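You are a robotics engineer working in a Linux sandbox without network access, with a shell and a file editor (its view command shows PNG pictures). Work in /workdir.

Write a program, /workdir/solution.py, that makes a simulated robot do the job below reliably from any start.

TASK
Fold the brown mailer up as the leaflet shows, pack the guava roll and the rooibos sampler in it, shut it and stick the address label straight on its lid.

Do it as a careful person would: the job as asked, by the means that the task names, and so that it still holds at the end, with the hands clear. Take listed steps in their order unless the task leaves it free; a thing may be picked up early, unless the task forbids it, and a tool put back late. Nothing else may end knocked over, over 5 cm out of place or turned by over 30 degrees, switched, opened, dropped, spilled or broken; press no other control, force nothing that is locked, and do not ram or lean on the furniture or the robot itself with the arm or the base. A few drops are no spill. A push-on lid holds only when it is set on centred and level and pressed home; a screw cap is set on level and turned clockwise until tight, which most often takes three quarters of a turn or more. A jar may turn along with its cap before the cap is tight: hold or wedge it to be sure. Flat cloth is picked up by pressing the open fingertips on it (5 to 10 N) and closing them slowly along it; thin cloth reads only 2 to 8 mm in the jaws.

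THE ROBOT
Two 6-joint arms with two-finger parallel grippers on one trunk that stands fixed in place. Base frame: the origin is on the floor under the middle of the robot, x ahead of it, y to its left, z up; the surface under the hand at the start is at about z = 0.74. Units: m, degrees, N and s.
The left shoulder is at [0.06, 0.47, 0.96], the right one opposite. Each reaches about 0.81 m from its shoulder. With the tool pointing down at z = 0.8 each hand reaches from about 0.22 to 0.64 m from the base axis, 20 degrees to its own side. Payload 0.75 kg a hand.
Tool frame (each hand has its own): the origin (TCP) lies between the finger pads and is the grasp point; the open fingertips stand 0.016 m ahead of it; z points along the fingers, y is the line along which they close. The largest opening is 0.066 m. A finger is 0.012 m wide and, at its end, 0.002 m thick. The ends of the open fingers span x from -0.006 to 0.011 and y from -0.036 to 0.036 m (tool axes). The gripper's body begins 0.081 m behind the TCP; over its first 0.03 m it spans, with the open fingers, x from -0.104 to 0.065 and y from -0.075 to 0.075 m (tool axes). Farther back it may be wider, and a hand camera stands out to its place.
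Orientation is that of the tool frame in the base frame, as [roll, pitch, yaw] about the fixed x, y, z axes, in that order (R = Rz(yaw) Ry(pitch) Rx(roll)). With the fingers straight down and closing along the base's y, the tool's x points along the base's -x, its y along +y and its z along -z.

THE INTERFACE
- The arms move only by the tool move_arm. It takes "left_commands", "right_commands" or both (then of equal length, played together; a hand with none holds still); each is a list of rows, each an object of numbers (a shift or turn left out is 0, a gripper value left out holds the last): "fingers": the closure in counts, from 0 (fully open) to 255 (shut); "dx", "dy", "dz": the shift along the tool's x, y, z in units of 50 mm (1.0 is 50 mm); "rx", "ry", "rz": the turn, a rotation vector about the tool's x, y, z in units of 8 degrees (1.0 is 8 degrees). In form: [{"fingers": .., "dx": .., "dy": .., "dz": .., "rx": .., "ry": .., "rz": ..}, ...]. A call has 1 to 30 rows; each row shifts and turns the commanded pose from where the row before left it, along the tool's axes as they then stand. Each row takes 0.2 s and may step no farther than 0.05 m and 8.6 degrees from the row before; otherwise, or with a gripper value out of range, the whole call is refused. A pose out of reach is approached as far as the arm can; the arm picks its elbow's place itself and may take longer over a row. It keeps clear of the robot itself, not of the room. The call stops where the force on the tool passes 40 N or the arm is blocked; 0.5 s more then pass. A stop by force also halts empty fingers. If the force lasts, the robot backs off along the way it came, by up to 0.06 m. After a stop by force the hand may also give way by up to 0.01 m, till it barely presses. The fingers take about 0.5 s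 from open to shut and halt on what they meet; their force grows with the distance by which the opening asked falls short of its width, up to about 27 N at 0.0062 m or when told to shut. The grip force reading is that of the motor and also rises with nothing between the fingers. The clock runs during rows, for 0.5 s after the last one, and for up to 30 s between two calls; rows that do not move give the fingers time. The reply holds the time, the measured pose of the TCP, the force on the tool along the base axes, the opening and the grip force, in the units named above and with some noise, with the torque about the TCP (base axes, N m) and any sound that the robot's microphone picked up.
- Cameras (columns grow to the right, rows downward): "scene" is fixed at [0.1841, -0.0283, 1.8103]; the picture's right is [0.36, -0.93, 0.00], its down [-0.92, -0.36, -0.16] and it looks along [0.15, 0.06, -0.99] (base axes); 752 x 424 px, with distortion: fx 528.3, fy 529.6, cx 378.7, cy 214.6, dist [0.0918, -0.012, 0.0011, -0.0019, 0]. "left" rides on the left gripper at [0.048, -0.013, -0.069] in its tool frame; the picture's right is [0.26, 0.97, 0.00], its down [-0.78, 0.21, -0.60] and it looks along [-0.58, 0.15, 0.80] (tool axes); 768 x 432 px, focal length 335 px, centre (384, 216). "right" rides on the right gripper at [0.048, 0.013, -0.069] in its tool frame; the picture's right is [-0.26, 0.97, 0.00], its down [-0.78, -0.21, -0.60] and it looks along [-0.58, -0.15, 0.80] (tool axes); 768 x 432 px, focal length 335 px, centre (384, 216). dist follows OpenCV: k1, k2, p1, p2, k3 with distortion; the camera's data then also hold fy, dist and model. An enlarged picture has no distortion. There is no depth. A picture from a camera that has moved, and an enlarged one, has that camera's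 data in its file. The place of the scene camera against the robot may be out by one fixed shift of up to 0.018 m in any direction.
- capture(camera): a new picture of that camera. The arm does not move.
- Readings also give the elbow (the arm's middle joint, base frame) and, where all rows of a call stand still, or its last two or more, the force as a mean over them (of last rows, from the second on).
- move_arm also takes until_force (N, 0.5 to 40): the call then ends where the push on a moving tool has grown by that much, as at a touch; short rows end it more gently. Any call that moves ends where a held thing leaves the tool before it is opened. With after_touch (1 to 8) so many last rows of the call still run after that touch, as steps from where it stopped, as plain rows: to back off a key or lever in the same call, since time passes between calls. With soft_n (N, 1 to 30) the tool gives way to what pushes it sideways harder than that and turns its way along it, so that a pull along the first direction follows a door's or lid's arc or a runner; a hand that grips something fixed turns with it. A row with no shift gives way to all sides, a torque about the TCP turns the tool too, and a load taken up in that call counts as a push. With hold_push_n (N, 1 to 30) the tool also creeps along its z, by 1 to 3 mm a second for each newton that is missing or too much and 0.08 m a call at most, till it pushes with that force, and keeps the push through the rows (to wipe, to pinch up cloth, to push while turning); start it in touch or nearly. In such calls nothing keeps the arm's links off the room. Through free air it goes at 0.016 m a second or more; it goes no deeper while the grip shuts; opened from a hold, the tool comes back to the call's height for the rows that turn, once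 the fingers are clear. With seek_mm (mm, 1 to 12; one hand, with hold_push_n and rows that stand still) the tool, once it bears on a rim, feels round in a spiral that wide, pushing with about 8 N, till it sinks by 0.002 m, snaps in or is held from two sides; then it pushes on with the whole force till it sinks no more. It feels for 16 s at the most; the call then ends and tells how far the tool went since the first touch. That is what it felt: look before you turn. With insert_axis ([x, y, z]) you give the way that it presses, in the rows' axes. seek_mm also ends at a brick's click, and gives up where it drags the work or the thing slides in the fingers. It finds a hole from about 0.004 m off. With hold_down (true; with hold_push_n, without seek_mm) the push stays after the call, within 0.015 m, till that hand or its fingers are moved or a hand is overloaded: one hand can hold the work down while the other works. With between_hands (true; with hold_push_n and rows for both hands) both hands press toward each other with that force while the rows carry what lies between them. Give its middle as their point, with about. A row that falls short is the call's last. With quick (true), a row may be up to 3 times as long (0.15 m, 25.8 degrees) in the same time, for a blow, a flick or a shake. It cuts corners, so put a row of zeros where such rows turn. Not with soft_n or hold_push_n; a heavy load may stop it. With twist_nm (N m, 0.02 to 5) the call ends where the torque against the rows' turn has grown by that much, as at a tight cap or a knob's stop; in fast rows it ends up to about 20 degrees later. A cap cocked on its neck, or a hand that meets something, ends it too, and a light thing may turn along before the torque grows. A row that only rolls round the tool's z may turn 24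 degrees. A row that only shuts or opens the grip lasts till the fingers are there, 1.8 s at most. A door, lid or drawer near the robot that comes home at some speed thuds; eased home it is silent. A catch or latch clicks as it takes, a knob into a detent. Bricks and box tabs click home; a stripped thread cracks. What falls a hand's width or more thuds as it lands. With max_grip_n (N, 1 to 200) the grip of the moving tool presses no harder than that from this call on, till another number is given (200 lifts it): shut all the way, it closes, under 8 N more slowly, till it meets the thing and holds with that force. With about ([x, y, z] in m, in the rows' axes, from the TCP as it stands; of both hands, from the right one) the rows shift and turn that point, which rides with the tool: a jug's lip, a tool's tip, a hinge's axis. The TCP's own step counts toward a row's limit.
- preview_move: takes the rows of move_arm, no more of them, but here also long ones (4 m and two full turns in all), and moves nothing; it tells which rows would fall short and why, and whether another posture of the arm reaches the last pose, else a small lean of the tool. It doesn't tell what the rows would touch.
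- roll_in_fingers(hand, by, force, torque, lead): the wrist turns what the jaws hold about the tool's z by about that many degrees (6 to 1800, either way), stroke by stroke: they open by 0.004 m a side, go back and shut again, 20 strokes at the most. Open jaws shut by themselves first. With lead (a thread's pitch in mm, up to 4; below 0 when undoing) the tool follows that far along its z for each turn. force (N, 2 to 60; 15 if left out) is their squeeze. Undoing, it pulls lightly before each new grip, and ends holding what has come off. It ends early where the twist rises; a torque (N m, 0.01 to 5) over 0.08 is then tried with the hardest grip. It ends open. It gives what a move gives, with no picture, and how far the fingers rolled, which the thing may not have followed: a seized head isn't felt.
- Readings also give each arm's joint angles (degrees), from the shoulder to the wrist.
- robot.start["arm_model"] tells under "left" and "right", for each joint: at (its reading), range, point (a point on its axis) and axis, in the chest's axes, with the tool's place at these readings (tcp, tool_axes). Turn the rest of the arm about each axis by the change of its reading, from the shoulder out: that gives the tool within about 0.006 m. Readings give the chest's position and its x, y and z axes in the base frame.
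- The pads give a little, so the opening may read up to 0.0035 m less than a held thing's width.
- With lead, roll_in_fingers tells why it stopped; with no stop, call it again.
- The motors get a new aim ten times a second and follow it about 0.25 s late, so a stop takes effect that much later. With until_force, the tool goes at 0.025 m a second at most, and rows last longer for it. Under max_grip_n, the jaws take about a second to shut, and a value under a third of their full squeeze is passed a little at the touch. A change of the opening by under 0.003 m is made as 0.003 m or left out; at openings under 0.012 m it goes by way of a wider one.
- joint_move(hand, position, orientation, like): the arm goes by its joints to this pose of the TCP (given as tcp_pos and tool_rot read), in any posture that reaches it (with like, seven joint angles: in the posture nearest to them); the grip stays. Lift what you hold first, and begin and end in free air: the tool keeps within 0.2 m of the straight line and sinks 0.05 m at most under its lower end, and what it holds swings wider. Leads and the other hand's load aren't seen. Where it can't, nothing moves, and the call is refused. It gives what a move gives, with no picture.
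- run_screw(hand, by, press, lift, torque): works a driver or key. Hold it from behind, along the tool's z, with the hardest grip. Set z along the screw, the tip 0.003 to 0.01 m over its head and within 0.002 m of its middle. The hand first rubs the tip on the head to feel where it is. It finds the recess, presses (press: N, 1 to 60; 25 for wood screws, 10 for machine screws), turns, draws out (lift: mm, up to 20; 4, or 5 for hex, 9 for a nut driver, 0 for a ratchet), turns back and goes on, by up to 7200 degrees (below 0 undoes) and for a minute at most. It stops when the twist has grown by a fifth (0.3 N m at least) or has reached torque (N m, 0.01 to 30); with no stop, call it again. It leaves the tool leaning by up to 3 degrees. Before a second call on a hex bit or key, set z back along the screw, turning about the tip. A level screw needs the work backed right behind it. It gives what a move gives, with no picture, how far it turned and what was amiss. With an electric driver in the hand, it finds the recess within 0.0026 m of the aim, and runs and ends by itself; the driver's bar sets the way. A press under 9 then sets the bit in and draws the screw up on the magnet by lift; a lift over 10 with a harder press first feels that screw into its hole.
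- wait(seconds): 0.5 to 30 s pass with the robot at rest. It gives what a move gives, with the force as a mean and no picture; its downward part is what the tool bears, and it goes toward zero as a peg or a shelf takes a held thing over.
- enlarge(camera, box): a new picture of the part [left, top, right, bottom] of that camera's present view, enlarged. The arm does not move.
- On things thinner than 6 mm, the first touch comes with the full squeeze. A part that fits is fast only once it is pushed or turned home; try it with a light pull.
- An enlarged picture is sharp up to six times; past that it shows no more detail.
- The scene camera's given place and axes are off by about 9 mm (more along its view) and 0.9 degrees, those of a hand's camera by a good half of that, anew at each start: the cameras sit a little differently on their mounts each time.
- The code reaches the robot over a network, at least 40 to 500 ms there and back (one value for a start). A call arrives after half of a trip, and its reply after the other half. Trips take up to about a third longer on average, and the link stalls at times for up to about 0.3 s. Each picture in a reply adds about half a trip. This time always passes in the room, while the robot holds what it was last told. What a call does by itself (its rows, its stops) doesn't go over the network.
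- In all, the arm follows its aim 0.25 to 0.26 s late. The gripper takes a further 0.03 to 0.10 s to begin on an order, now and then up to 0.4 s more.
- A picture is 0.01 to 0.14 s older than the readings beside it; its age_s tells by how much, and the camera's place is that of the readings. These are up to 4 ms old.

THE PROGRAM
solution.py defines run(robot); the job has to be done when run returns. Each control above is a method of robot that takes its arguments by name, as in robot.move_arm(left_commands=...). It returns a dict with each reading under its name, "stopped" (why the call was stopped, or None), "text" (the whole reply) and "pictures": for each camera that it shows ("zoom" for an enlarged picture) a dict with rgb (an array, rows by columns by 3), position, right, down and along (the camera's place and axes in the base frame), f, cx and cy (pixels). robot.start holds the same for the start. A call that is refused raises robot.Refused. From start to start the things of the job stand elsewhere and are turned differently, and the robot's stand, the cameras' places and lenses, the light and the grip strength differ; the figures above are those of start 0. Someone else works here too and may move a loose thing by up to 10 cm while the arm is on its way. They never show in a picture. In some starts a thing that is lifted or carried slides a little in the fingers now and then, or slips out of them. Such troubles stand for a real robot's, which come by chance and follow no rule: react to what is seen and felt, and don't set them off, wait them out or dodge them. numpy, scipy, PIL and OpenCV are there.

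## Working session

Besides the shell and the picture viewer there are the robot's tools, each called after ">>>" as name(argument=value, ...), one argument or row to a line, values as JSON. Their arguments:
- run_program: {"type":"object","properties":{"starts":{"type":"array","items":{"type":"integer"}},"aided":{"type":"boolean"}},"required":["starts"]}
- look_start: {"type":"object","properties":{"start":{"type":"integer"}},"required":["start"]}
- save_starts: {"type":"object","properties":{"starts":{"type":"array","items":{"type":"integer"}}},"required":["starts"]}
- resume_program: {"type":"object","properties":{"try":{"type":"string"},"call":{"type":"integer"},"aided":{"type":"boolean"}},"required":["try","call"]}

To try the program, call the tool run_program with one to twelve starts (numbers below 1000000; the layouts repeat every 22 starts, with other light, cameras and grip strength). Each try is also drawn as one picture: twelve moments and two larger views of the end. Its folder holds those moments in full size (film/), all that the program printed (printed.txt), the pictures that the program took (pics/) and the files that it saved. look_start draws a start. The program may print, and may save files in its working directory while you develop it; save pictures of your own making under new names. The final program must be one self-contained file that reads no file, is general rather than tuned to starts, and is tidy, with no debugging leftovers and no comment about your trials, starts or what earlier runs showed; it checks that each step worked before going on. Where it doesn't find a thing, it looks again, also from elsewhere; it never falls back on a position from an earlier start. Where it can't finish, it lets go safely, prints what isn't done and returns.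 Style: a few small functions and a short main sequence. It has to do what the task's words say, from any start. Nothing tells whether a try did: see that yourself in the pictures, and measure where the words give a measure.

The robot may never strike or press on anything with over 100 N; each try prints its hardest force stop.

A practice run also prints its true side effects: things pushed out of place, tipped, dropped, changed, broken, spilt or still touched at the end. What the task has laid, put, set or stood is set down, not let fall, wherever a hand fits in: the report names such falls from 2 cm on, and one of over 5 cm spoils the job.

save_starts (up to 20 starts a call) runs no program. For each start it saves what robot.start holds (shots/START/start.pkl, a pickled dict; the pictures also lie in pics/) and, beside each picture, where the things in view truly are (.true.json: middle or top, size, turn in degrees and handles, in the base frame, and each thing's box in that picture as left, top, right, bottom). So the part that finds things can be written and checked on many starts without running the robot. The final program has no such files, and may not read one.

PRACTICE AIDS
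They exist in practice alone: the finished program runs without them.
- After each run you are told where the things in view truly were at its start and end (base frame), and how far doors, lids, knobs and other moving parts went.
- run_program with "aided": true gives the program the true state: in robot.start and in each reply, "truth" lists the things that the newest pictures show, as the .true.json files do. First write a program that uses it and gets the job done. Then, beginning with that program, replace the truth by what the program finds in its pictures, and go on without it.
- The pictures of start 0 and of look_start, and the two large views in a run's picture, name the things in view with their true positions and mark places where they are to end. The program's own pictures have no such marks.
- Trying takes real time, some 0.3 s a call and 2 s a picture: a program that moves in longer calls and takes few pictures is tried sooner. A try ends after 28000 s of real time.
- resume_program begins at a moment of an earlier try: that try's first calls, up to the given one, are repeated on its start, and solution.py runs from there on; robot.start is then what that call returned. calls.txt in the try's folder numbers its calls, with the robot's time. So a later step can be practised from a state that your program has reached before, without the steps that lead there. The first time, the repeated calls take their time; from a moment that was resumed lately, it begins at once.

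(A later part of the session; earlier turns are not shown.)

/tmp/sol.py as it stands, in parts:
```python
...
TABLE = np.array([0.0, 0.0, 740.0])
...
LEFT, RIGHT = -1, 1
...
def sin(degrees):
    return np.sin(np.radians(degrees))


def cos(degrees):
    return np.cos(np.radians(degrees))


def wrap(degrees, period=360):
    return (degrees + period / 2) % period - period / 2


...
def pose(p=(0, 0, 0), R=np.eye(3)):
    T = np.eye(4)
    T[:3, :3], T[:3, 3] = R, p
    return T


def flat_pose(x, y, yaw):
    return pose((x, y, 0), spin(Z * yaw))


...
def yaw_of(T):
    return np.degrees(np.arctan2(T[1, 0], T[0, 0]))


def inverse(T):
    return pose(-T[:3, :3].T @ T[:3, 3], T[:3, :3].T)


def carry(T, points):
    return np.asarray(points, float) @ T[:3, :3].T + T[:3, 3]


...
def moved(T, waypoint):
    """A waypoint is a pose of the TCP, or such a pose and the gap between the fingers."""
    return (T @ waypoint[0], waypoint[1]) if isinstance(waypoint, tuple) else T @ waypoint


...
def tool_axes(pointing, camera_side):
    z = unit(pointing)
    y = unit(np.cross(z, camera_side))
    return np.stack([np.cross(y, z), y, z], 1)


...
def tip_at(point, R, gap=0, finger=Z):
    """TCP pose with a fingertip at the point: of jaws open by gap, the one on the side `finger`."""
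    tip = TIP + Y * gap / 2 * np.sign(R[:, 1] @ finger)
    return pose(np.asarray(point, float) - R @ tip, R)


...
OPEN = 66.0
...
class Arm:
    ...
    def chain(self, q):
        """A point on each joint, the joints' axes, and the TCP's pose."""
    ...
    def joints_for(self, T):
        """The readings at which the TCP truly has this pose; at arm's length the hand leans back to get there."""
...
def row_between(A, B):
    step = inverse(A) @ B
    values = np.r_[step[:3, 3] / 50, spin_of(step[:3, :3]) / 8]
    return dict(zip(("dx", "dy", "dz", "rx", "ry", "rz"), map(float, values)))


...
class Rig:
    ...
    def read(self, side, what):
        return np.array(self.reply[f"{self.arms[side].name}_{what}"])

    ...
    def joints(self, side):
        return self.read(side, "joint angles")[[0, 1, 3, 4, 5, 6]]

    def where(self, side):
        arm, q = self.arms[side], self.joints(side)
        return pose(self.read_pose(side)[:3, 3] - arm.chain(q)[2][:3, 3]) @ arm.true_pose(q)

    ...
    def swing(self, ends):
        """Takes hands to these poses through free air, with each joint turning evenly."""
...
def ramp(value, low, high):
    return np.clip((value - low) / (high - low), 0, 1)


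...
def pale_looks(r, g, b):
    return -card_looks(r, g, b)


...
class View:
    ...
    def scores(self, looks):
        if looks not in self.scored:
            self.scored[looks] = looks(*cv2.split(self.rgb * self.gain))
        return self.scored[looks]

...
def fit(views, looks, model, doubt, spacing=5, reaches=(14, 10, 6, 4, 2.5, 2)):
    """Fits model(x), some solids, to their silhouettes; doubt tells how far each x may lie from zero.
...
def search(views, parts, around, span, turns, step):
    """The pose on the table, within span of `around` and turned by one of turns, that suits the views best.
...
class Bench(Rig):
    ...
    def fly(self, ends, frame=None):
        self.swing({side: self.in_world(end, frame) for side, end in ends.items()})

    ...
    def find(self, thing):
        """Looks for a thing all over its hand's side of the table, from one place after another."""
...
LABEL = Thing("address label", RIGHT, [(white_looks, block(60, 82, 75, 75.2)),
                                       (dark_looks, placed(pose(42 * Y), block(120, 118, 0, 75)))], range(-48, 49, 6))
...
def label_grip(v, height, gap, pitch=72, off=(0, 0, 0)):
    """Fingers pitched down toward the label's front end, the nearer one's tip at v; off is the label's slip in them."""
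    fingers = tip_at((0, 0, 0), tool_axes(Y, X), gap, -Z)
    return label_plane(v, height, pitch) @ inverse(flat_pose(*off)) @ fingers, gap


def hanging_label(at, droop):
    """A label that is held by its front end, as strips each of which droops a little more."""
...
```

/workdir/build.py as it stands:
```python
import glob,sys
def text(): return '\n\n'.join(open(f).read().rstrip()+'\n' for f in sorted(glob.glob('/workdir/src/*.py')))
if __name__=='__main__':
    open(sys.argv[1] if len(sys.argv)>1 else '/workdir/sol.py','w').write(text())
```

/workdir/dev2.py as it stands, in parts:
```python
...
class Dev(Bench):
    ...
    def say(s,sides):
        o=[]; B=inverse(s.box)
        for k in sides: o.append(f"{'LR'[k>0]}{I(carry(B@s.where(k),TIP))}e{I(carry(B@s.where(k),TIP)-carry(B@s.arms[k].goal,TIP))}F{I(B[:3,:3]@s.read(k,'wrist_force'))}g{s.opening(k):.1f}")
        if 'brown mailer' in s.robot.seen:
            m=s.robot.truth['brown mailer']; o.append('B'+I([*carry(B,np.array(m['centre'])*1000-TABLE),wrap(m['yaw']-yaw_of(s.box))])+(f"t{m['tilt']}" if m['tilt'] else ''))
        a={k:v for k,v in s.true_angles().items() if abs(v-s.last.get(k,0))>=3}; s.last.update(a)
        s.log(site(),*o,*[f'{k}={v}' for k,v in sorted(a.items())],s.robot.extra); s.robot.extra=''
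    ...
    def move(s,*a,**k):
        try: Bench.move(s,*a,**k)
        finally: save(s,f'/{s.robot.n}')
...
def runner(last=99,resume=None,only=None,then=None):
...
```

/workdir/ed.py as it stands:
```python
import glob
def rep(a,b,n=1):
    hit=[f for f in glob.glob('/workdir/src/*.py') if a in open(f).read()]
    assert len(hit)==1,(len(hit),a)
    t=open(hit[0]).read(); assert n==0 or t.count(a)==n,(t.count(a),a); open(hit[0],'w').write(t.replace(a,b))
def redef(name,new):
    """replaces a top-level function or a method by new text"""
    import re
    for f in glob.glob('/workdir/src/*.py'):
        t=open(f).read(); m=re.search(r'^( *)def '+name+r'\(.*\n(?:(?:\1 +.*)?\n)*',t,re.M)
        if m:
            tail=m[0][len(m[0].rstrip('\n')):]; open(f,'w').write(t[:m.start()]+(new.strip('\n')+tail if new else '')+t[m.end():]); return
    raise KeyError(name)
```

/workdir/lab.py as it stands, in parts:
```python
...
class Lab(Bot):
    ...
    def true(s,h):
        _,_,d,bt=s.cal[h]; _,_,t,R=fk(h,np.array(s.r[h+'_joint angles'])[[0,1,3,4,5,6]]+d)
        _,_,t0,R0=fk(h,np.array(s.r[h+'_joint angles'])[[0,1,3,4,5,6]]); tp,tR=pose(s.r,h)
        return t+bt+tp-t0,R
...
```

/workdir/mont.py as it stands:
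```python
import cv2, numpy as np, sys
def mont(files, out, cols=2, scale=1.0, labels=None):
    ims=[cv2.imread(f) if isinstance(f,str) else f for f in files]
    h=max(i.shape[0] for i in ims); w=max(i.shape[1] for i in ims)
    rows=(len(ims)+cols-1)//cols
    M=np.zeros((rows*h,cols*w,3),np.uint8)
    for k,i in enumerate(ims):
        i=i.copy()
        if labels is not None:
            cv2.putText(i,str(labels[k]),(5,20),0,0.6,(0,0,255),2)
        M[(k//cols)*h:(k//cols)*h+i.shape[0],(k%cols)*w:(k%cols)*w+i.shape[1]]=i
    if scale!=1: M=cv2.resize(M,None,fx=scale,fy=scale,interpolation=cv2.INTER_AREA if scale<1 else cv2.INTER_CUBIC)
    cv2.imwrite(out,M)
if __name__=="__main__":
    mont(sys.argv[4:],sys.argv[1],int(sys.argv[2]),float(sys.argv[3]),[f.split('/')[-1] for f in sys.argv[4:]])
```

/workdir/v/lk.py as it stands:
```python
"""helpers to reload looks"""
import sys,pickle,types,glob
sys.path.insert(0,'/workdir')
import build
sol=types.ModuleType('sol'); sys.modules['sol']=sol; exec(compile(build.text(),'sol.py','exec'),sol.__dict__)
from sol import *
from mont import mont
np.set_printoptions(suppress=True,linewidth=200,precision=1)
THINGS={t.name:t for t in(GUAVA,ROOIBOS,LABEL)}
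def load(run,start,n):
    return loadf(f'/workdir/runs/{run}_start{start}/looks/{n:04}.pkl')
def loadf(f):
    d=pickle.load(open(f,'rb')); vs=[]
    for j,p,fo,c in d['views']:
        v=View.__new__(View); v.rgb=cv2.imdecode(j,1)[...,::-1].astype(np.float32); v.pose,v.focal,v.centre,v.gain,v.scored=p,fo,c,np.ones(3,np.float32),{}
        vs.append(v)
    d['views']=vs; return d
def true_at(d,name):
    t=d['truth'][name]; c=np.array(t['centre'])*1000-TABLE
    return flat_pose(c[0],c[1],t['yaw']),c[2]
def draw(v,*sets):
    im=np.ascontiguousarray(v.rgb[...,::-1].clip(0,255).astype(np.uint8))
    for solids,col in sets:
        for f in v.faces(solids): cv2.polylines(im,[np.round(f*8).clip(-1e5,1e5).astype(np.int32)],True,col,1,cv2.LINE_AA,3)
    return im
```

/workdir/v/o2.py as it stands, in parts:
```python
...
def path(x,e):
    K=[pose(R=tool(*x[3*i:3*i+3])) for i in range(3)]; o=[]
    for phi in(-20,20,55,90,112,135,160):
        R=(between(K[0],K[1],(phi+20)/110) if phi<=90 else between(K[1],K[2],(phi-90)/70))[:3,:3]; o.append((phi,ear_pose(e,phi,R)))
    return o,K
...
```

```bash
cd /workdir && cat src/d_seeing.py
```

```text
# ---------------------------------------------------------------- seeing
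# A "looks" function scores colours: about 1 on the thing, -1 on what lies round it, 0 on what may hide it.

def ramp(value, low, high):
    return np.clip((value - low) / (high - low), 0, 1)


def card_looks(r, g, b):
    brown = ((r - b) / (r + g + b + 30) - 0.06) / 0.09
    pack = np.maximum(ramp(r - g - 1.8 * (g - b), 5, 20), ramp(g - r, -4, 4))
    return np.minimum(brown, 1.5) * np.where(brown > 0, ramp(r, 35, 55) * (1 - pack), ramp(g, 70, 100))


def pack_looks(hue, brightness):
    """Scores a pack by its hue, with the print on it filled in."""
    score = np.minimum(np.clip(hue, -1, 1.5), (brightness - 20) / 10)
    return cv2.morphologyEx(score, cv2.MORPH_CLOSE, cv2.getStructuringElement(cv2.MORPH_ELLIPSE, (15, 15)))


def green_looks(r, g, b):
    return pack_looks(((g - np.maximum(r, b)) / (g + 20) - 0.1) / 0.1, g)


def red_looks(r, g, b):
    return pack_looks(((r - g - np.abs(g - b)) / (r + 20) - 0.15) / 0.2, r - 10)


def pale_looks(r, g, b):
    return -card_looks(r, g, b)


def white_looks(r, g, b):
    return (np.minimum(r, b) - 115) / 70


def dark_looks(r, g, b):
    return (95 - (r + g) / 2) / 55


def balance(views):
    """Sets the colour gain of the camera that took these views, by the grey table and the brown card in them."""
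    pixels = np.vstack([view.rgb[::6, ::6].reshape(-1, 3) for view in views]) + 1
    pixels = pixels[pixels[:, 1] > 0.4 * np.percentile(pixels[:, 1], 90)]
    tints = np.log(pixels[:, ::2] / pixels[:, 1:2])

    def like(tint):
        return np.abs(tints - tint).max(1) < 0.035

    table = max(tints[::len(tints) // 150 + 1], key=lambda tint: like(tint).sum() * like(tint + (0.27, -0.3)).sum())
    views[0].gain[:] = vec(158, 168, 163) / np.median(pixels[like(table)], 0)


class View:
    """A picture without distortion, its camera's colour gain, and where that camera stood."""

    def __init__(self, picture, gain):
        self.gain = gain
        self.rgb = cv2.GaussianBlur(np.asarray(picture["rgb"], np.float32), (0, 0), 0.7)
        axes = np.stack([picture[name] for name in ("right", "down", "along")], 1)
        self.pose = pose(np.array(picture["position"]) * 1000 - TABLE, Rotation.from_matrix(axes).as_matrix())
        self.focal, self.centre = picture["f"], vec(picture["cx"], picture["cy"]) - 0.5
        self.scored = {}

    def project(self, points):
        q = carry(inverse(self.pose), points)
        return self.centre + self.focal * q[..., :2] / np.maximum(q[..., 2:], 1)

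    def scale(self, points):
        """Pixels to the millimetre at these points."""
        return self.focal / np.maximum(carry(inverse(self.pose), points)[..., 2], 30)

    def scores(self, looks):
        if looks not in self.scored:
            self.scored[looks] = looks(*cv2.split(self.rgb * self.gain))
        return self.scored[looks]

    def sample(self, looks, pixels, order=1):
        return map_coordinates(self.scores(looks), [pixels[..., 1], pixels[..., 0]], order=order)

    def faces(self, solids):
        return [self.project(carry(T, np.c_[outline, np.full(len(outline), w)]))
                for T, outline, thickness in solids for w in (0, thickness)]

    def cover(self, solids, looks):
        """The area that these solids cover and that looks like them, less that which does not, in mm2."""
        mask = np.zeros(self.rgb.shape[:2], np.uint8)
        for face in self.faces(solids):
            cv2.fillPoly(mask, [np.round(face).astype(np.int32)], 1)
        return np.sum(np.clip(self.scores(looks), -1, 1) * mask) / self.scale(solids[0][0][:3, 3]) ** 2


def inside(points, polygon):
    a, b = polygon, np.roll(polygon, -1, 0)
    x, y = points[:, :1], points[:, 1:]
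    crossing = a[:, 0] + (b[:, 0] - a[:, 0]) * (y - a[:, 1]) / (b[:, 1] - a[:, 1] + 1e-9)
    return np.sum(((a[:, 1] > y) != (b[:, 1] > y)) & (x < crossing), 1) % 2 == 1


class Contour:
    """Points along the silhouette of some solids in a view, with their outward normals in the picture."""

    def __init__(self, view, solids, spacing):
        rows = []
        for index, (T, outline, thickness) in enumerate(solids):
            eye = carry(inverse(T), view.pose[:3, 3])
            for a, b in zip(outline, np.roll(outline, -1, 0)):
                count, along = int(np.linalg.norm(b - a) / spacing + 0.3), unit(b - a)
                out = vec(along[1], -along[0])
                w = thickness * ((eye[2] > 0) != ((eye[:2] - a) @ out > 0))
                rows += [(index, *(a + (b - a) * (k + 0.5) / count), w, *along, 0, *out, 0) for k in range(count)]
        rows = np.array(rows)
        self.index, self.local = rows[:, 0].astype(int), rows[:, 1:4]
        pixels = view.project(self.points(solids))
        along, out = (view.project(self.points(solids, rows[:, k:k + 3])) - pixels for k in (4, 7))
        normals = along[:, ::-1] * [1, -1] / (np.linalg.norm(along, axis=1, keepdims=True) + 1e-9)
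        normals *= np.sign(np.sum(normals * out, 1, keepdims=True))
        margin = normals * np.maximum(2, view.scale(self.points(solids)))[:, None]
        faces = view.faces(solids)
        within, near, beyond = (np.any([inside(pixels + k * margin, f) for f in faces], 0) for k in (-1.5, 1, 3))
        keep = within & ~near & ~beyond
        self.index, self.local, self.normals = self.index[keep], self.local[keep], normals[keep]
        self.view, self.targets, self.found = view, None, None

    def points(self, solids, offset=0):
        poses = np.array([T for T, _, _ in solids])[self.index]
        return np.einsum("nij,nj->ni", poses[:, :3, :3], self.local + offset) + poses[:, :3, 3]

    def snap(self, solids, looks, reach):
        """Finds the picture's edge within reach of each point."""
        points = self.points(solids)
        pixels, reach = self.view.project(points), np.clip(reach * self.view.scale(points), 2.5, 45)[:, None]
        steps = np.arange(-48, 48.1, 0.5)
        profile = self.view.sample(looks, pixels[:, None] + steps[:, None] * self.normals[:, None])
        steps, fall = steps[6:-6], profile[:, 4:-8] - profile[:, 8:-4]
        fitting = (profile[:, :-12] > 0.25) & (profile[:, 12:] < -0.25) & (np.abs(steps) <= reach)
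        merit = fall * fitting * (1 - 0.4 * np.abs(steps) / reach)
        peak = np.maximum(fall, 1e-3) ** 2 * (np.abs(steps - steps[merit.argmax(1), None]) <= 2)
        self.targets = pixels + self.normals * (peak @ steps / peak.sum(1) + 0.4)[:, None]
        self.found = merit.max(1, initial=0) > 0.3
        self.slack = reach[:, 0] / 4
        self.hidden = np.abs(profile[:, 6:-6][:, np.abs(steps) == 4]).min(1, initial=1) < 0.25

    def misses(self, solids):
        return np.sum((self.view.project(self.points(solids)) - self.targets) * self.normals, 1)

    def share_seen(self, solids):
        """How much of the silhouette is seen in its place; up to half of it may be hidden."""
        seen = self.found & (np.abs(self.misses(solids)) < 3 * self.slack)
        return seen.sum() / max(np.sum(seen | ~self.hidden), len(seen) / 2, 1)


def fit(views, looks, model, doubt, spacing=5, reaches=(14, 10, 6, 4, 2.5, 2)):
    """Fits model(x), some solids, to their silhouettes; doubt tells how far each x may lie from zero.

    Returns x, its covariance and the largest share of a silhouette that was seen where the model puts it.
    """
    x, probes = np.zeros(len(doubt)), 0.01 * np.eye(len(doubt))
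    prior = np.diag(1 / np.square(vec(*doubt)))
    for reach in reaches:
        contours = [Contour(view, model(x), spacing) for view in views]
        for contour in contours:
            contour.snap(model(x), looks, reach)
        for _ in range(3):
            solids, nudged = model(x), [model(x + probe) for probe in probes]
            knowledge, pull = prior.copy(), prior @ x
            for contour in contours:
                misses = contour.misses(solids)
                slopes = np.array([contour.misses(other) - misses for other in nudged]) / 0.01
                weights = contour.found / (1 + (misses / contour.slack) ** 2) / contour.slack ** 2 / 4
                knowledge += (slopes * weights) @ slopes.T
                pull += slopes @ (weights * misses)
            x -= np.linalg.solve(knowledge, pull)
    return x, np.linalg.inv(knowledge), max(contour.share_seen(model(x)) for contour in contours)


def refine(views, looks, solids, at):
    """The exact pose of solids that stand about at `at`, and the share of their silhouette that is seen there."""
    x, _, seen = fit(views, looks, lambda x: placed(at @ flat_pose(*x), solids), (20, 20, 8))
    return at @ flat_pose(*x), seen


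def search(views, parts, around, span, turns, step):
    """The pose on the table, within span of `around` and turned by one of turns, that suits the views best.

    Each part of the thing is given as its looks and its solids.
    """
    shifts = np.stack(np.meshgrid(*(np.arange(-s, s + 1, step) for s in span), 0), -1).reshape(-1, 1, 3)
    best = -np.inf, around
    for turn in turns:
        turned = around @ flat_pose(0, 0, turn)
        merit = np.zeros(len(shifts))
        for view, (looks, solids) in product(views, parts):
            contour = Contour(view, placed(turned, solids), 2 * step)
            points = contour.points(placed(turned, solids))
            pixels, out = view.project(points + shifts), contour.normals * step * view.scale(points)[:, None]
            within, beyond = (np.clip(view.sample(looks, pixels + k * out, 0), -0.6, 0.6) for k in (-1, 1))
            merit += np.sum(within - beyond + 2 * np.maximum(np.minimum(within, -beyond), 0), 1)
        if merit.max() > best[0]:
            best = merit.max(), pose(shifts[merit.argmax(), 0]) @ turned
    return best[1]


def fit_mailer(views, near, angles, states):
    """The mailer's pose, its creases' angles and the share of it that is seen, if it is about in one of the states."""
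    def cover(state):
        solids = placed(near, mailer_solids({**angles, **state}))
        return sum(view.cover(solids, card_looks) for view in views)

    def model(x):
        return near @ flat_pose(*x[:3]), {name: angle + change for (name, angle), change in zip(angles.items(), x[3:])}

    angles = {**angles, **max(states, key=cover, default={})}
    x, _, seen = fit(views, card_looks, lambda x: placed(model(x)[0], mailer_solids(model(x)[1])),
                     [10, 10, 4] + [8] * len(angles))
    return *model(x), seen
```

```bash
cd /workdir/v && cat > t_slip.py <<'EOF'
from lk import *
import os
rows=[]
for f in sorted(glob.glob('/workdir/runs/07[6-9]*/looks/*.pkl')+glob.glob('/workdir/runs/0[89]*/looks/*.pkl')):
    if int(f[-8:-4])<700: continue
    if pickle.load(open(f,'rb'))['kind']!='slip': continue
    d=loadf(f); views=d['views']; held=d['hands'][RIGHT][0]@inverse(label_grip(0,0,0,0)[0])
    m=lambda x: hanging_label(held @ flat_pose(*x[:3]), 5 + x[3])
    x,_,seen=fit(views,pale_looks,m,(8,8,8,4),3)
    t=d['truth']['address label']
    print(f[14:26],x,round(seen,2),carry(inverse(d['box']),np.array(t['centre'])*1000-TABLE),wrap(t['yaw']-yaw_of(d['box'])).round(1))
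    if f[23:26] in sys.argv[1:]:
        rows.append(np.hstack([cv2.resize(draw(v,(m(x),(0,255,0)),(m(0*x),(255,0,0))),(640,360)) for v in views]))
        rows.append(np.hstack([cv2.resize(cv2.cvtColor((v.scores(pale_looks).clip(-1,1)*127+128).astype(np.uint8),cv2.COLOR_GRAY2BGR),(640,360)) for v in views]))
cv2.imwrite('/tmp/m.png',np.vstack(rows))
EOF
python t_slip.py 236
```

```text
076_start112 [-0.6  1.6 -1.9 -2.8] 0.94 [  1.1   3.1 113. ] -2.0
077_start236 [-1.2  0.1 -1.4 -2.6] 0.7 [  1.8  -3.5 116. ] -1.7
077_start237 [-0.6  0.4  0.2 -2.8] 0.76 [  0.2   1.1 115. ] -0.8
077_start238 [ 3.6  2.  -0.1 -3.3] 0.73 [  1.   -0.8 114. ] 0.3
077_start240 [-0.3  4.7 -0.1 -2.8] 0.67 [  1.6  -0.9 110. ] 0.3
077_start241 [-2.9  5.2  0.  -3. ] 0.99 [ -2.8   1.6 115. ] -0.1
077_start242 [-2.1  6.3 -0.3 -2.7] 0.97 [ -5.3   4.6 112. ] -0.2
077_start243 [0. 0. 0. 0.] 0.0 [ 473.6 -139.4   75. ] -9.0
077_start244 [-1.6  3.1 -0.4 -2.2] 0.59 [  0.7   3.  112. ] -0.1
077_start245 [ 0.7  6.9 -0.7 -2.2] 1.0 [ -0.3   5.4 115. ] -0.3
077_start246 [-1.5  5.5  0.3 -2.2] 0.75 [ -1.2   3.  116. ] 0.8
```

View /tmp/m.png

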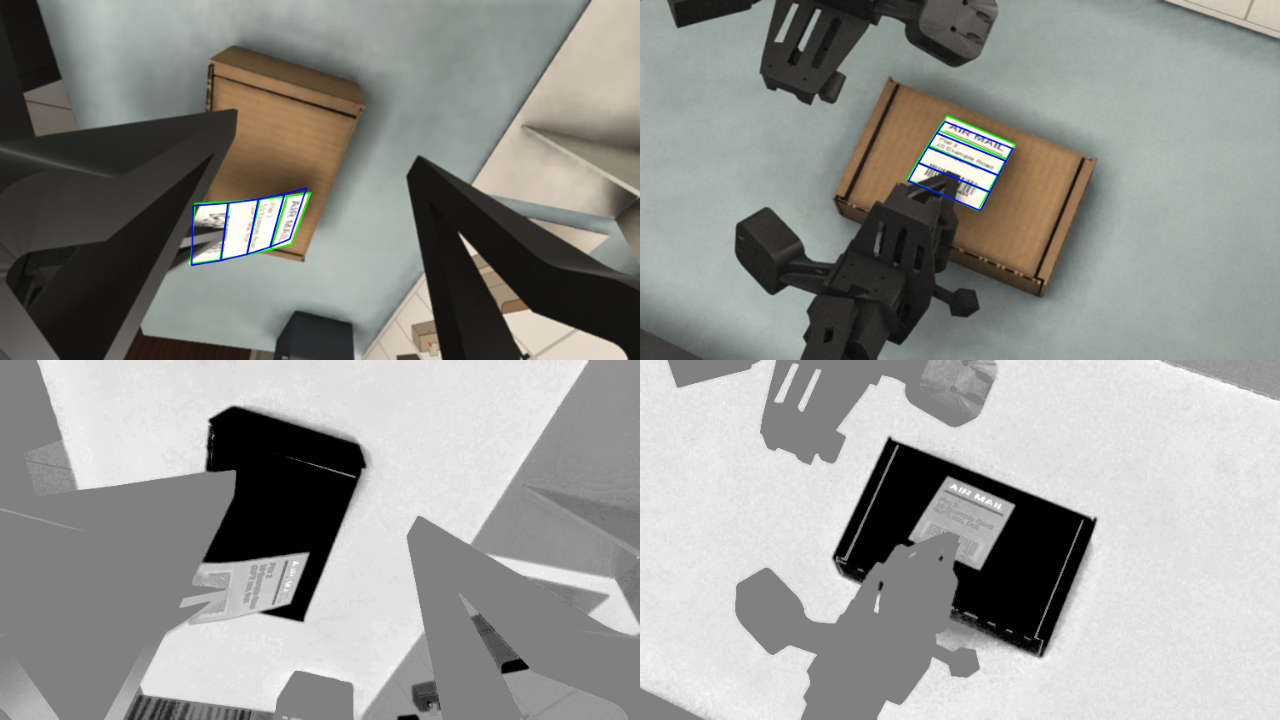

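```bash
cd /workdir && python - <<'EOF'
from ed import *
redef('pale_looks','''def pale_looks(r, g, b):
    pale = (0.125 - (r - b) / (r + g + b + 30)) / 0.08
    return pale * np.where(pale > 0, ramp(g, 70, 100), ramp(r, 35, 55))
''')
EOF
cd v && python t_slip.py 236; grep -E "^(837|839|845|848) " ../runs/077_start243/trace.txt | sed 's/.*SHORT//' ; ls ../runs/077_start243/film | tail -5; cat ../check.py | head -70
```

```text
076_start112 [-0.6  1.5 -1.9 -2.8] 0.91 [  1.1   3.1 113. ] -2.0
077_start236 [-1.2  0.1 -1.4 -2.5] 0.7 [  1.8  -3.5 116. ] -1.7
077_start237 [-0.6  0.4  0.2 -2.8] 0.77 [  0.2   1.1 115. ] -0.8
077_start238 [ 3.6  2.  -0.  -3.3] 0.71 [  1.   -0.8 114. ] 0.3
077_start240 [-0.3  4.7 -0.  -2.8] 0.67 [  1.6  -0.9 110. ] 0.3
077_start241 [-2.9  5.3  0.1 -3. ] 0.97 [ -2.8   1.6 115. ] -0.1
077_start242 [-2.1  6.3 -0.3 -2.7] 0.93 [ -5.3   4.6 112. ] -0.2
077_start243 [11.2  0.3 -0.5  0. ] 0.04 [ 473.6 -139.4   75. ] -9.0
077_start244 [-1.8  3.5  0.2 -2. ] 0.7 [  0.7   3.  112. ] -0.1
077_start245 [ 0.7  6.9 -0.7 -2.2] 1.0 [ -0.3   5.4 115. ] -0.3
077_start246 [-1.5  5.5  0.4 -2.2] 0.75 [ -1.2   3.  116. ] 0.8
 right hand would fall short: row 3, 4, 5 (row 3: the arm would meet the robot's body; short by 0.004 m and 0.0 degrees; another posture of the arm reaches the last pose)
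 right hand would fall short: row 1 (row 1: the arm would meet the robot's body; short by 0.013 m and 1.0 degrees; another posture of the arm reaches the last pose)
 right hand would fall short: row 11 (row 11: the arm would meet the robot's body; short by 0.015 m and 5.0 degrees; no clear posture reaches the last pose from here; it does with the tool turned by [-9.0, 12.0, -4.0] degrees about the base axes)
 right hand would fall short: row 5, 6, 7, 8 (row 5: the arm would meet the robot's body; short by 0.009 m and 0.0 degrees; no clear posture reaches the last pose from here; it does with the tool turned by [2.0, 15.0, 0.0] degrees about the base axes)
07_533s.png
08_728s.png
09_897s.png
10_1051s.png
11_1222s.png
"""dev: clearances and sketches"""
from sol import *
np.set_printoptions(suppress=True,linewidth=200,precision=1)
def hexa(a,b,step=5):
    """surface points of a solid between two rectangles (x0,x1,y0,y1,z)"""
    P=[]; n=int(abs(a[4]-b[4])/step)+2
    for k,t in enumerate(np.linspace(0,1,n)):
        x0,x1,y0,y1,z=np.array(a)*(1-t)+np.array(b)*t
        xs=np.linspace(x0,x1,int(abs(x1-x0)/step)+2); ys=np.linspace(y0,y1,int(abs(y1-y0)/step)+2)
        P+=[(x,y,z) for i,x in enumerate(xs) for j,y in enumerate(ys) if k in(0,n-1) or i in(0,len(xs)-1) or j in(0,len(ys)-1)]
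    return np.array(P,float)
def bx(x0,x1,y0,y1,z0,z1,step=7): return hexa((x0,x1,y0,y1,z0),(x0,x1,y0,y1,z1),step)
_F=np.vstack([hexa((-1,9,0,2,15.5),(-28,28,0,26,-55),3),hexa((-22,22,0,26,-55),(-22,22,0,26,-72),6)])
_B={s:{'rail':bx(-20,20,-75,75,-72,-100),'cam':bx(22,62,s*13-13,s*13+13,-62,-95),'d405':np.vstack([bx(-110,-60,-21,21,-97,-140),bx(-60,-35,-18,18,-115,-137)]),'body':bx(-37,20,-30,30,-100,-135),'wrist':bx(-28,28,-28,28,-135,-228,10)} for s in(-1,1)}
def cloud(side,T,gap,arm=None):
    d={'f+':_F+[0,gap/2,0],'f-':(_F+[0,gap/2,0])*[1,-1,1],**_B[side]}
    d={k:carry(T,v) for k,v in d.items()}
    if arm is not None:
        pts=arm.chain(arm.solve(T))[0]; R=tool_axes(pts[4]-pts[2],Z+X*.01); d['fore']=carry(pose(pts[4],R),bx(-30,30,-32,32,20,-300,14))
    return d
def panel_dist(P,name,T):
    Q=carry(inverse(T),P); poly=np.array(PANELS[name][3],float); a=poly; e=np.roll(poly,-1,0)-a
    d=Q[:,None,:2]-a; t=np.clip((d*e).sum(2)/(e*e).sum(1),0,1); d2=np.linalg.norm(d-t[...,None]*e,axis=2).min(1)
    cr=((a[:,1]>Q[:,1:2])!=((a+e)[:,1]>Q[:,1:2]))&(Q[:,:1]<a[:,0]+e[:,0]*(Q[:,1:2]-a[:,1])/(e[:,1]+1e-9)); ins=cr.sum(1)%2==1
    dz=abs(Q[:,2]-1.5)-1.5
    return np.where(ins,np.where(dz<2,-np.minimum(d2,9)*(dz<0)+np.maximum(dz,0),dz),np.hypot(d2,np.maximum(dz,0)))
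def nm(k): return k if isinstance(k,str) else k[0]+''.join(('L' if x<0 else 'R') if i==0 and k[0]!='wall' else ('f' if x<0 else 'b') for i,x in enumerate(k[1:]))
ARMS={s:Arm(s) for s in(-1,1)}
OBST={'feeder':(flat_pose(319,-340,-119),(60,59,76)),'label':(flat_pose(282,-319,-119),(30,41,76)),'guava':(flat_pose(374,287,177),(63,20,17)),'rooibos':(flat_pose(407,420,110),(48,23,18))}
def box_dist(P,T,h):
    Q=carry(inverse(T),P); Q[:,:2]=abs(Q[:,:2]); return np.linalg.norm(np.maximum(Q-h,0),axis=1).min()
def report(tag,B,angles,hands,lim=12):
    """hands: side -> (T in box frame, gap)"""
    from scipy.spatial import cKDTree
    out=[]; C={}
    for s,(T,g) in hands.items():
        n='LR'[s>0]
        try: q=ARMS[s].joints_for(B@T); pts=ARMS[s].chain(q)[0]; out.append(f'{n}: d{np.linalg.norm(pts[4]-pts[0]):.0f} q{np.round(q[3:]).astype(int)}')
        except Trouble as e: out.append(f'{n}: !!{e}'); C[s]=cloud(s,B@T,g); continue
        C[s]=cloud(s,B@T,g,ARMS[s])
    PP=panel_poses(angles)
    for s in C:
        n='LR'[s>0]
        for k,P in C[s].items():
            if k[0]!='f' or k=='fore':
                if P[:,2].min()<lim+3: out.append(f'{n}.{k}/table {P[:,2].min():.0f}')
            d=np.hypot(np.maximum(P[:,0]-190,0),np.maximum(P[:,2]-93,0)).min()
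            if d<lim+15: out.append(f'{n}.{k}/plate {d:.0f}')
            for o,(T,h) in OBST.items():
                d=box_dist(P,T,h)
                if d<lim+5: out.append(f'{n}.{k}/{o} {d:.0f}')
            for name in PANELS:
                if np.allclose(PP[name],np.eye(4)): continue
                d=panel_dist(P,name,B@PP[name]).min()
                if d<lim: out.append(f'{n}.{k}/{nm(name)} {d:.0f}')
    if len(C)==2:
        best=min((cKDTree(P).query(Q)[0].min(),a,b) for a,P in C[-1].items() for b,Q in C[1].items())
        if best[0]<lim+20: out.append(f'L.{best[1]}/R.{best[2]} {best[0]:.0f}')
    print(tag,'|',', '.join(out))
def extent(B,side,T,gap,h):
    P=np.vstack(list(cloud(side,B@T,gap,ARMS[side]).values())); return carry(inverse(B),P[P[:,2]<h])
```

View /workdir/runs/077_start243/film.png

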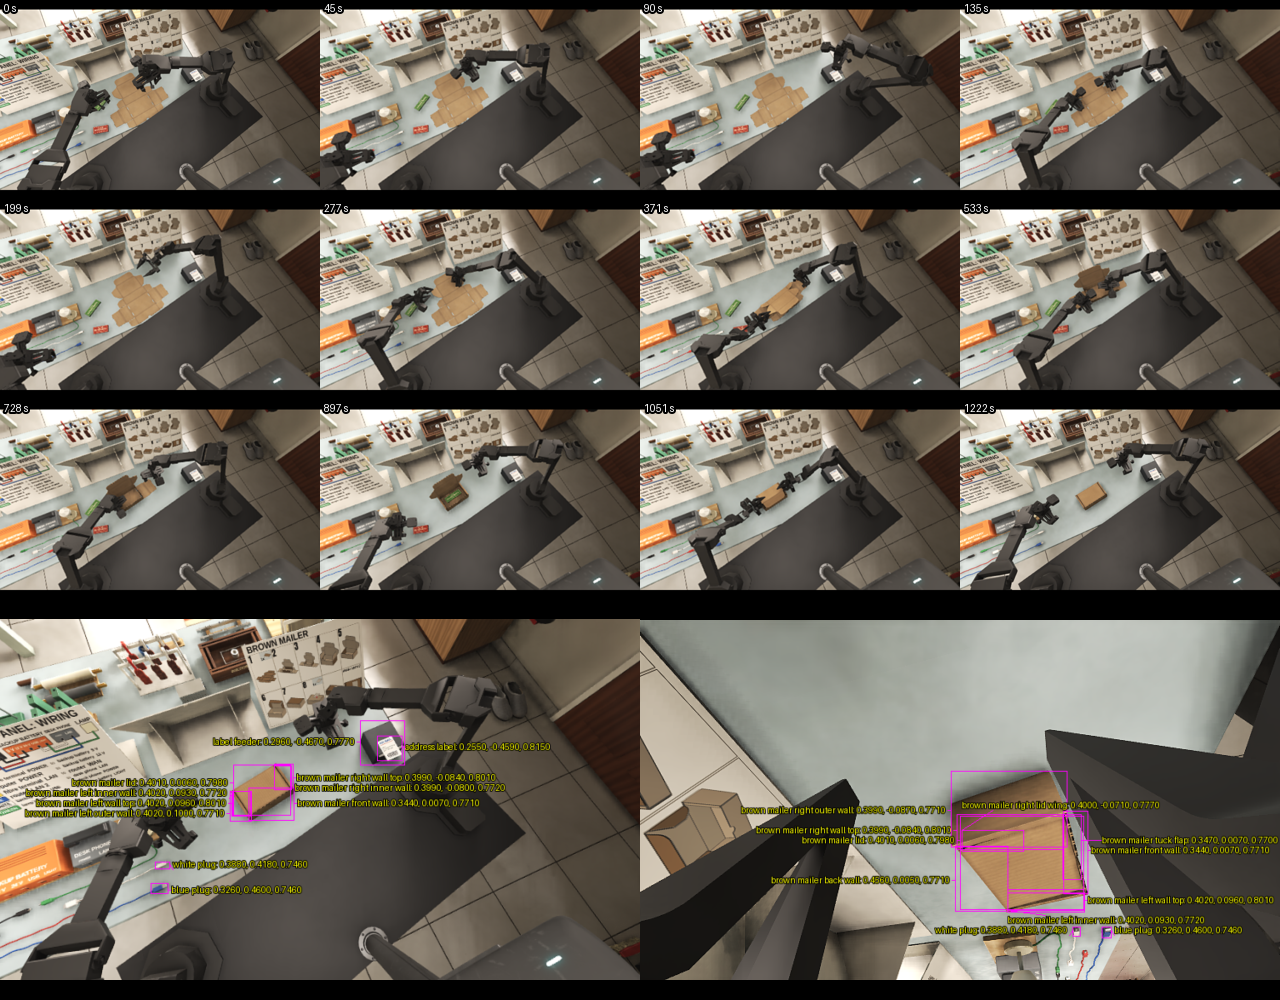

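```bash
cd /workdir && cat src/b_arms.py; grep -h "## 4" runs/077_start24[378]/trace.txt runs/074_start233/trace.txt; python - <<'EOF'
import json,glob
for s in range(22):
    for f in glob.glob(f'shots/{s}/pics/*scene.true.json')+glob.glob(f'shots/{s}/pics/*right.true.json'):
        d=json.load(open(f)); d=d if isinstance(d,list) else d.get('things',d)
        t=[t for t in d if t['name']=='address label']
        if t: print(s,t[0]['centre'][:2],t[0]['yaw'],end='; '); break
EOF
```

```text
# ---------------------------------------------------------------- arms

OPEN = 66.0
BODY_FRONT = 190  # x of the edge of the plate that the arms stand on
JOINT_RANGE = np.array([[-173, -102, 20, -173, -103, -173], [173, 68, 176, 173, 124, 173]])
STIFFNESS = vec(160, 250, 350, 68, 50, 10) * 1000 * np.pi / 180  # N mm a degree


class Arm:
    """Kinematics of one arm, and how its true pose differs from its readings."""

    def __init__(self, side):
        self.side = side
        self.name = "left" if side == LEFT else "right"
        self.shoulder = vec(60, -470 * side, 220)
        self.joint_errors = np.zeros((3, 6))
        self.base = np.eye(4)
        self.mount = self.told_mount = self.tip_rays = None
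        self.command = self.goal = None
        self.sense = np.zeros(6)
        self.gap = OPEN

    def chain(self, q):
        """A point on each joint, the joints' axes, and the TCP's pose."""
        R = spin(Z * self.side * q[0])
        axes = [Z * self.side, R[:, 1], R[:, 1]]
        R = R @ spin(Y * q[1])
        elbow = self.shoulder + R @ vec(59.55, 0, 300)
        R = R @ spin(Y * (q[2] - 90)) @ spin(X * self.side * q[3])
        wrist = elbow + R[:, 0] * 300
        axes += [R[:, 0] * self.side, R[:, 1]]
        R = R @ spin(Y * q[4]) @ spin(X * self.side * q[5])
        axes.append(R[:, 0] * self.side)
        tcp = pose(wrist + R[:, 0] * 199.7, R @ spin(Y * 90))
        return np.array([self.shoulder] * 2 + [elbow] * 2 + [wrist] * 2), np.array(axes), tcp

    def solve(self, T):
        """Joint angles, elbow up, for a pose of the TCP."""
        upper, crank = np.hypot(300, 59.55), np.arctan2(59.55, 300)
        w = T[:3, 3] - T[:3, 2] * 199.7 - self.shoulder
        span = min(np.linalg.norm(w), upper + 299.9)
        azimuth, rise = np.arctan2(w[1], w[0]), np.arcsin(w[2] / span)
        first = rise + np.arccos((upper ** 2 + span ** 2 - 300 ** 2) / (2 * upper * span))
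        second = rise - np.arccos((300 ** 2 + span ** 2 - upper ** 2) / (600 * span))
        out = heading(np.degrees(azimuth))
        forearm, across = out * np.cos(second) + Z * np.sin(second), np.cross(Z, out)
        z, y = T[:3, 2], T[:3, 1]
        bend_axis = unit(np.cross(forearm, z))
        q = np.degrees([azimuth, np.pi / 2 - first - crank, first - second + crank,
                        np.arctan2(z @ across, -z @ np.cross(forearm, across)), np.arccos(z @ forearm),
                        np.arctan2(np.cross(bend_axis, y) @ z, bend_axis @ y)])
        return q * [self.side, 1, 1, self.side, 1, self.side]

    def reading_errors(self, q):
        return np.sum(self.joint_errors * [np.ones(6), sin(2 * q), cos(2 * q)], 0)

    def readings_at(self, T):
        q = self.solve(inverse(self.base) @ T)
        return q - self.reading_errors(q - self.joint_errors[0])

    def joints_for(self, T):
        """The readings at which the TCP truly has this pose; at arm's length the hand leans back to get there."""
        tip = carry(T, TIP)
        axis = unit(np.cross(self.shoulder + 200 * Z - tip, T[:3, 2]))
        for lean in np.arange(0, 25, 0.2):
            q = self.readings_at(turned_about(tip, axis * lean) @ T)
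            if q[1] < 65 and q[2] > 37:
                break
        if np.any(q < JOINT_RANGE[0]) or np.any(q > JOINT_RANGE[1]):
            raise Trouble(f"a pose is out of the {self.name} arm's reach")
        return q

    def true_pose(self, q):
        return self.base @ self.chain(q + self.reading_errors(q))[2]

    def weight_torques(self, q):
        points, axes, tcp = self.chain(q)
        shoulder, elbow, wrist = points[::2]
        masses = [(0.79, (shoulder + elbow) / 2), (0.32, elbow + 0.35 * (wrist - elbow)),
                  (0.41, elbow + 0.83 * (wrist - elbow)), (0.115, wrist + 47 * tcp[:3, 2]),
                  (0.6, wrist + 110 * tcp[:3, 2] - 25 * tcp[:3, 0])]
        return [sum(np.cross(c - points[j], -Z * 0.00981 * m) @ axes[j] for m, c in masses[j - 1:]) for j in (1, 3)]

    def command_for(self, q, before, push):
        """The pose to command so that, despite friction and sag, the joints get to q and exert the push."""
        self.sense = np.clip(self.sense + (q - before) / 0.15, -1, 1)
        lead = np.zeros(6)
        if push is not None:
            points, axes, tcp = self.chain(q)
            lead = np.cross(axes, tcp[:3, 3] + 15 * tcp[:3, 2] - points) @ push / STIFFNESS
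            if push[2]:
                self.sense = vec(0, np.sign(lead[1]), 0, 0, 0, 0)
        shoulder, roll = self.weight_torques(q)
        lead += vec(0, 0.72 - 0.18 * shoulder, -0.23 * (self.side == RIGHT), 1.5 * roll, 0, 0)
        lead += vec(0.18, 0.47 + 0.095 * shoulder, 0.47, 0.2, 0.28, 0.2) * self.sense
        return self.chain(q + lead)[2]


def row_between(A, B):
    step = inverse(A) @ B
    values = np.r_[step[:3, 3] / 50, spin_of(step[:3, :3]) / 8]
    return dict(zip(("dx", "dy", "dz", "rx", "ry", "rz"), map(float, values)))


def counts(gap):
    return int(round(np.clip(255 * (1 - gap / OPEN), 0, 255)))


class Rig:
    """Both arms, moved along true poses of their TCPs."""

    def __init__(self, robot):
        self.robot = robot
        self.reply = robot.start
        self.clicks = 0
        self.arms = {side: Arm(side) for side in (LEFT, RIGHT)}
        for side in self.arms:
            self.rebase(side)

    def read(self, side, what):
        return np.array(self.reply[f"{self.arms[side].name}_{what}"])

    def read_pose(self, side):
        R = Rotation.from_euler("xyz", self.read(side, "tool_rot"), degrees=True).as_matrix()
        return pose(self.read(side, "tcp_pos") * 1000 - TABLE, R)

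    def joints(self, side):
        return self.read(side, "joint angles")[[0, 1, 3, 4, 5, 6]]

    def where(self, side):
        arm, q = self.arms[side], self.joints(side)
        return pose(self.read_pose(side)[:3, 3] - arm.chain(q)[2][:3, 3]) @ arm.true_pose(q)

    def opening(self, side):
        return 1000 * float(self.read(side, "opening"))

    def rebase(self, side):
        self.arms[side].command, self.arms[side].goal = self.read_pose(side), self.where(side)

    def track(self, ways, stride, swing):
        """Cuts each hand's waypoints (pose, or pose and gap) into equally many short steps."""
        tracks = {side: [(self.arms[side].goal, self.arms[side].gap)] for side in ways}
        for i in range(max(map(len, ways.values()))):
            legs = {}
            for side, way in ways.items():
                end = way[min(i, len(way) - 1)]
                legs[side] = tracks[side][-1] + (end if isinstance(end, tuple) else (end, tracks[side][-1][1]))
            n = max(steps_between(A, B, stride, swing) for A, _, B, _ in legs.values())
            for side, (A, a, B, b) in legs.items():
                tracks[side] += [(between(A, B, k / n), a + (b - a) * k / n) for k in range(1, n + 1)]
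        return tracks

    def move(self, ways, stride=30, swing=7, push=None, rest=0, **options):
        """Moves the hands named in ways through their waypoints; push is a force to exert, or one for each hand."""
        tracks = self.track(ways, stride, swing)
        pushes = push if isinstance(push, dict) else dict.fromkeys(ways, push)
        joints = {side: [self.arms[side].joints_for(T) for T, _ in tracks[side]] for side in ways}
        if any(np.abs(np.diff(q, axis=0)).max() > 60 for q in joints.values()):
            raise Trouble("a wrist would have to swing round on the way")
        rows = {side: [] for side in ways}
        for i in range(1, len(next(iter(tracks.values())))):
            aims = {side: self.arms[side].command_for(joints[side][i], joints[side][i - 1], pushes[side]) for side in ways}
            n = max(steps_between(self.arms[side].command, aims[side], 49, 8.5) for side in ways)
            for side in ways:
                arm = self.arms[side]
                poses = [between(arm.command, aims[side], k / n) for k in range(n + 1)]
                rows[side] += [row_between(A, B) for A, B in zip(poses, poses[1:])]
                rows[side][-n]["fingers"] = counts(tracks[side][i][1])
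                arm.command, (arm.goal, arm.gap) = aims[side], tracks[side][i]
        self.play({side: rows[side] + [{}] * rest for side in ways}, **options)

    def swing(self, ends):
        """Takes hands to these poses through free air, with each joint turning evenly."""
        ways = {}
        for side, end in ends.items():
            arm = self.arms[side]
            T, gap = end if isinstance(end, tuple) else (end, arm.gap)
            ways[side] = arm.joints_for(arm.goal), arm.joints_for(T), gap
        n = int(max(np.max(np.abs(b - a) / [4, 4, 4, 6, 6, 7]) for a, b, _ in ways.values())) + 1
        self.move({side: [(self.arms[side].true_pose(q), gap) for q in np.linspace(a, b, n + 1)[1:]]
                   for side, (a, b, gap) in ways.items()}, stride=60, swing=12)
        for side in ends:
            self.settle(side, 4.5)

    def settle(self, side, tolerance=0):
        """Notes, in free air, how far the hand has come to rest off its goal, so that later moves make up for it."""
        arm = self.arms[side]
        aim = arm.true_pose(arm.joints_for(arm.goal))
        if apart(aim, self.where(side)) > tolerance:
            arm.command = between(aim, self.where(side), 0.7) @ inverse(aim) @ arm.command

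    def play(self, rows, **options):
        for k in range(0, len(next(iter(rows.values()))), 30):
            batch = {self.arms[side].name + "_commands": rows[side][k:k + 30] for side in rows}
            self.reply = self.robot.move_arm(**batch, **options)
            self.clicks += "click" in self.reply["text"]
            if self.reply["stopped"]:
                for side in rows:
                    self.rebase(side)
                raise (Slip if "left the tool" in self.reply["stopped"] else Trouble)(self.reply["stopped"])

    def jaws(self, side, gap, **options):
        self.arms[side].gap = gap
        self.play({side: [{"fingers": counts(gap)}]}, **options)

    def wait(self, seconds):
        self.reply = self.robot.wait(seconds=seconds)
137 ## 4 raise the back wall t=221 box (319,-14,-91)
150 ## 4 raise the back wall t=208 box (318,-64,-92)
128 ## 4 raise the back wall t=176 box (318,12,-93)
137 ## 4 raise the back wall t=234 box (320,-57,-92)
0 [0.528, -0.259] -108.0; 1 [0.241, -0.46] -96.0; 2 [0.305, -0.417] -74.0; 3 [0.339, -0.384] -103.0; 4 [0.467, -0.257] -99.0; 5 [0.296, -0.539] -101.0; 6 [0.262, -0.351] -118.0; 7 [0.3, -0.358] -107.0; 8 [0.316, -0.405] -103.0; 9 [0.274, -0.39] -89.0; 10 [0.394, -0.295] -101.0; 11 [0.325, -0.38] -110.0; 12 [0.295, -0.448] -99.0; 13 [0.249, -0.408] -100.0; 14 [0.418, -0.438] -86.0; 15 [0.334, -0.467] -70.0; 16 [0.507, -0.332] -92.0; 17 [0.299, -0.433] -87.0; 18 [0.358, -0.407] -74.0; 19 [0.407, -0.339] -78.0; 20 [0.356, -0.339] -92.0; 21 [0.282, -0.319] -119.0; 
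```

```bash
cd /workdir && cat > solution.py <<'EOF'
import sys; sys.path.insert(0,'/workdir')
from dev2 import *
import re
def can(b,Ts):
    arm=b.arms[RIGHT]; P=[arm.command]+[arm.chain(arm.joints_for(T))[2] for T in Ts]
    t=b.robot.preview_move(right_commands=[row_between(A,B) for A,B in zip(P,P[1:])])['text']
    m=re.search(r'\(row (\d+): (.*?); short by ([\d.]+)',t)
    return 'ok' if not m else f"r{m[1]}{'B' if 'body' in m[2] else 'J'}{float(m[3])*1000:.0f}"
def only(b):
    at=b.find(LABEL)
    b.fly({RIGHT: moved(pose(70 * Y), label_grip(-45, 135, OPEN))}, at)
    for y,yaw in((-460,-96),(-408,-100),(-390,-89),(-351,-118),(-539,-101)):
        print('pinch',y,[(x,can(b,[flat_pose(x,y,yaw)@label_grip(*n)[0] for n in((-30,110,60),(-48,95,60),(-48,63,60),(-26,85,0))])) for x in(250,265,280,290,300)])
    for name,cam in(('-y',-Y),('-x',-X),('diag',-X-Y),('diag+',-X+Y),('+y',Y)):
      for lean in(0,10):
        o=[]
        for u in(-46,-36,46):
            p=carry(at,(u,-17,60)); ahead=at[:3,1]
            try: T=tip_at(p-ahead*12,tool_axes(-Z*cos(lean)-ahead*sin(lean),cam)); o.append(can(b,[pose(40*Z+30*X)@T,pose(40*Z)@T,T]))
            except Trouble as t: o.append('x')
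        print('shove',name,lean,o)
    p=carry(at,(-46,-17,105)); ahead=at[:3,1]; T=tip_at(p-ahead*12,tool_axes(-Z,-X))
    b.swing({RIGHT:(pose(60*X+20*Z)@T,0)}); b.move({RIGHT:[T]},stride=5)
    for k in range(1,9):
        b.move({RIGHT:[pose(6*k*ahead)@T]},stride=3); print(k,b.read(RIGHT,'wrist_force'),b.joints(RIGHT))
run=runner(resume=('077_start243',4),only=only)
EOF
```

```text
(no output)
```

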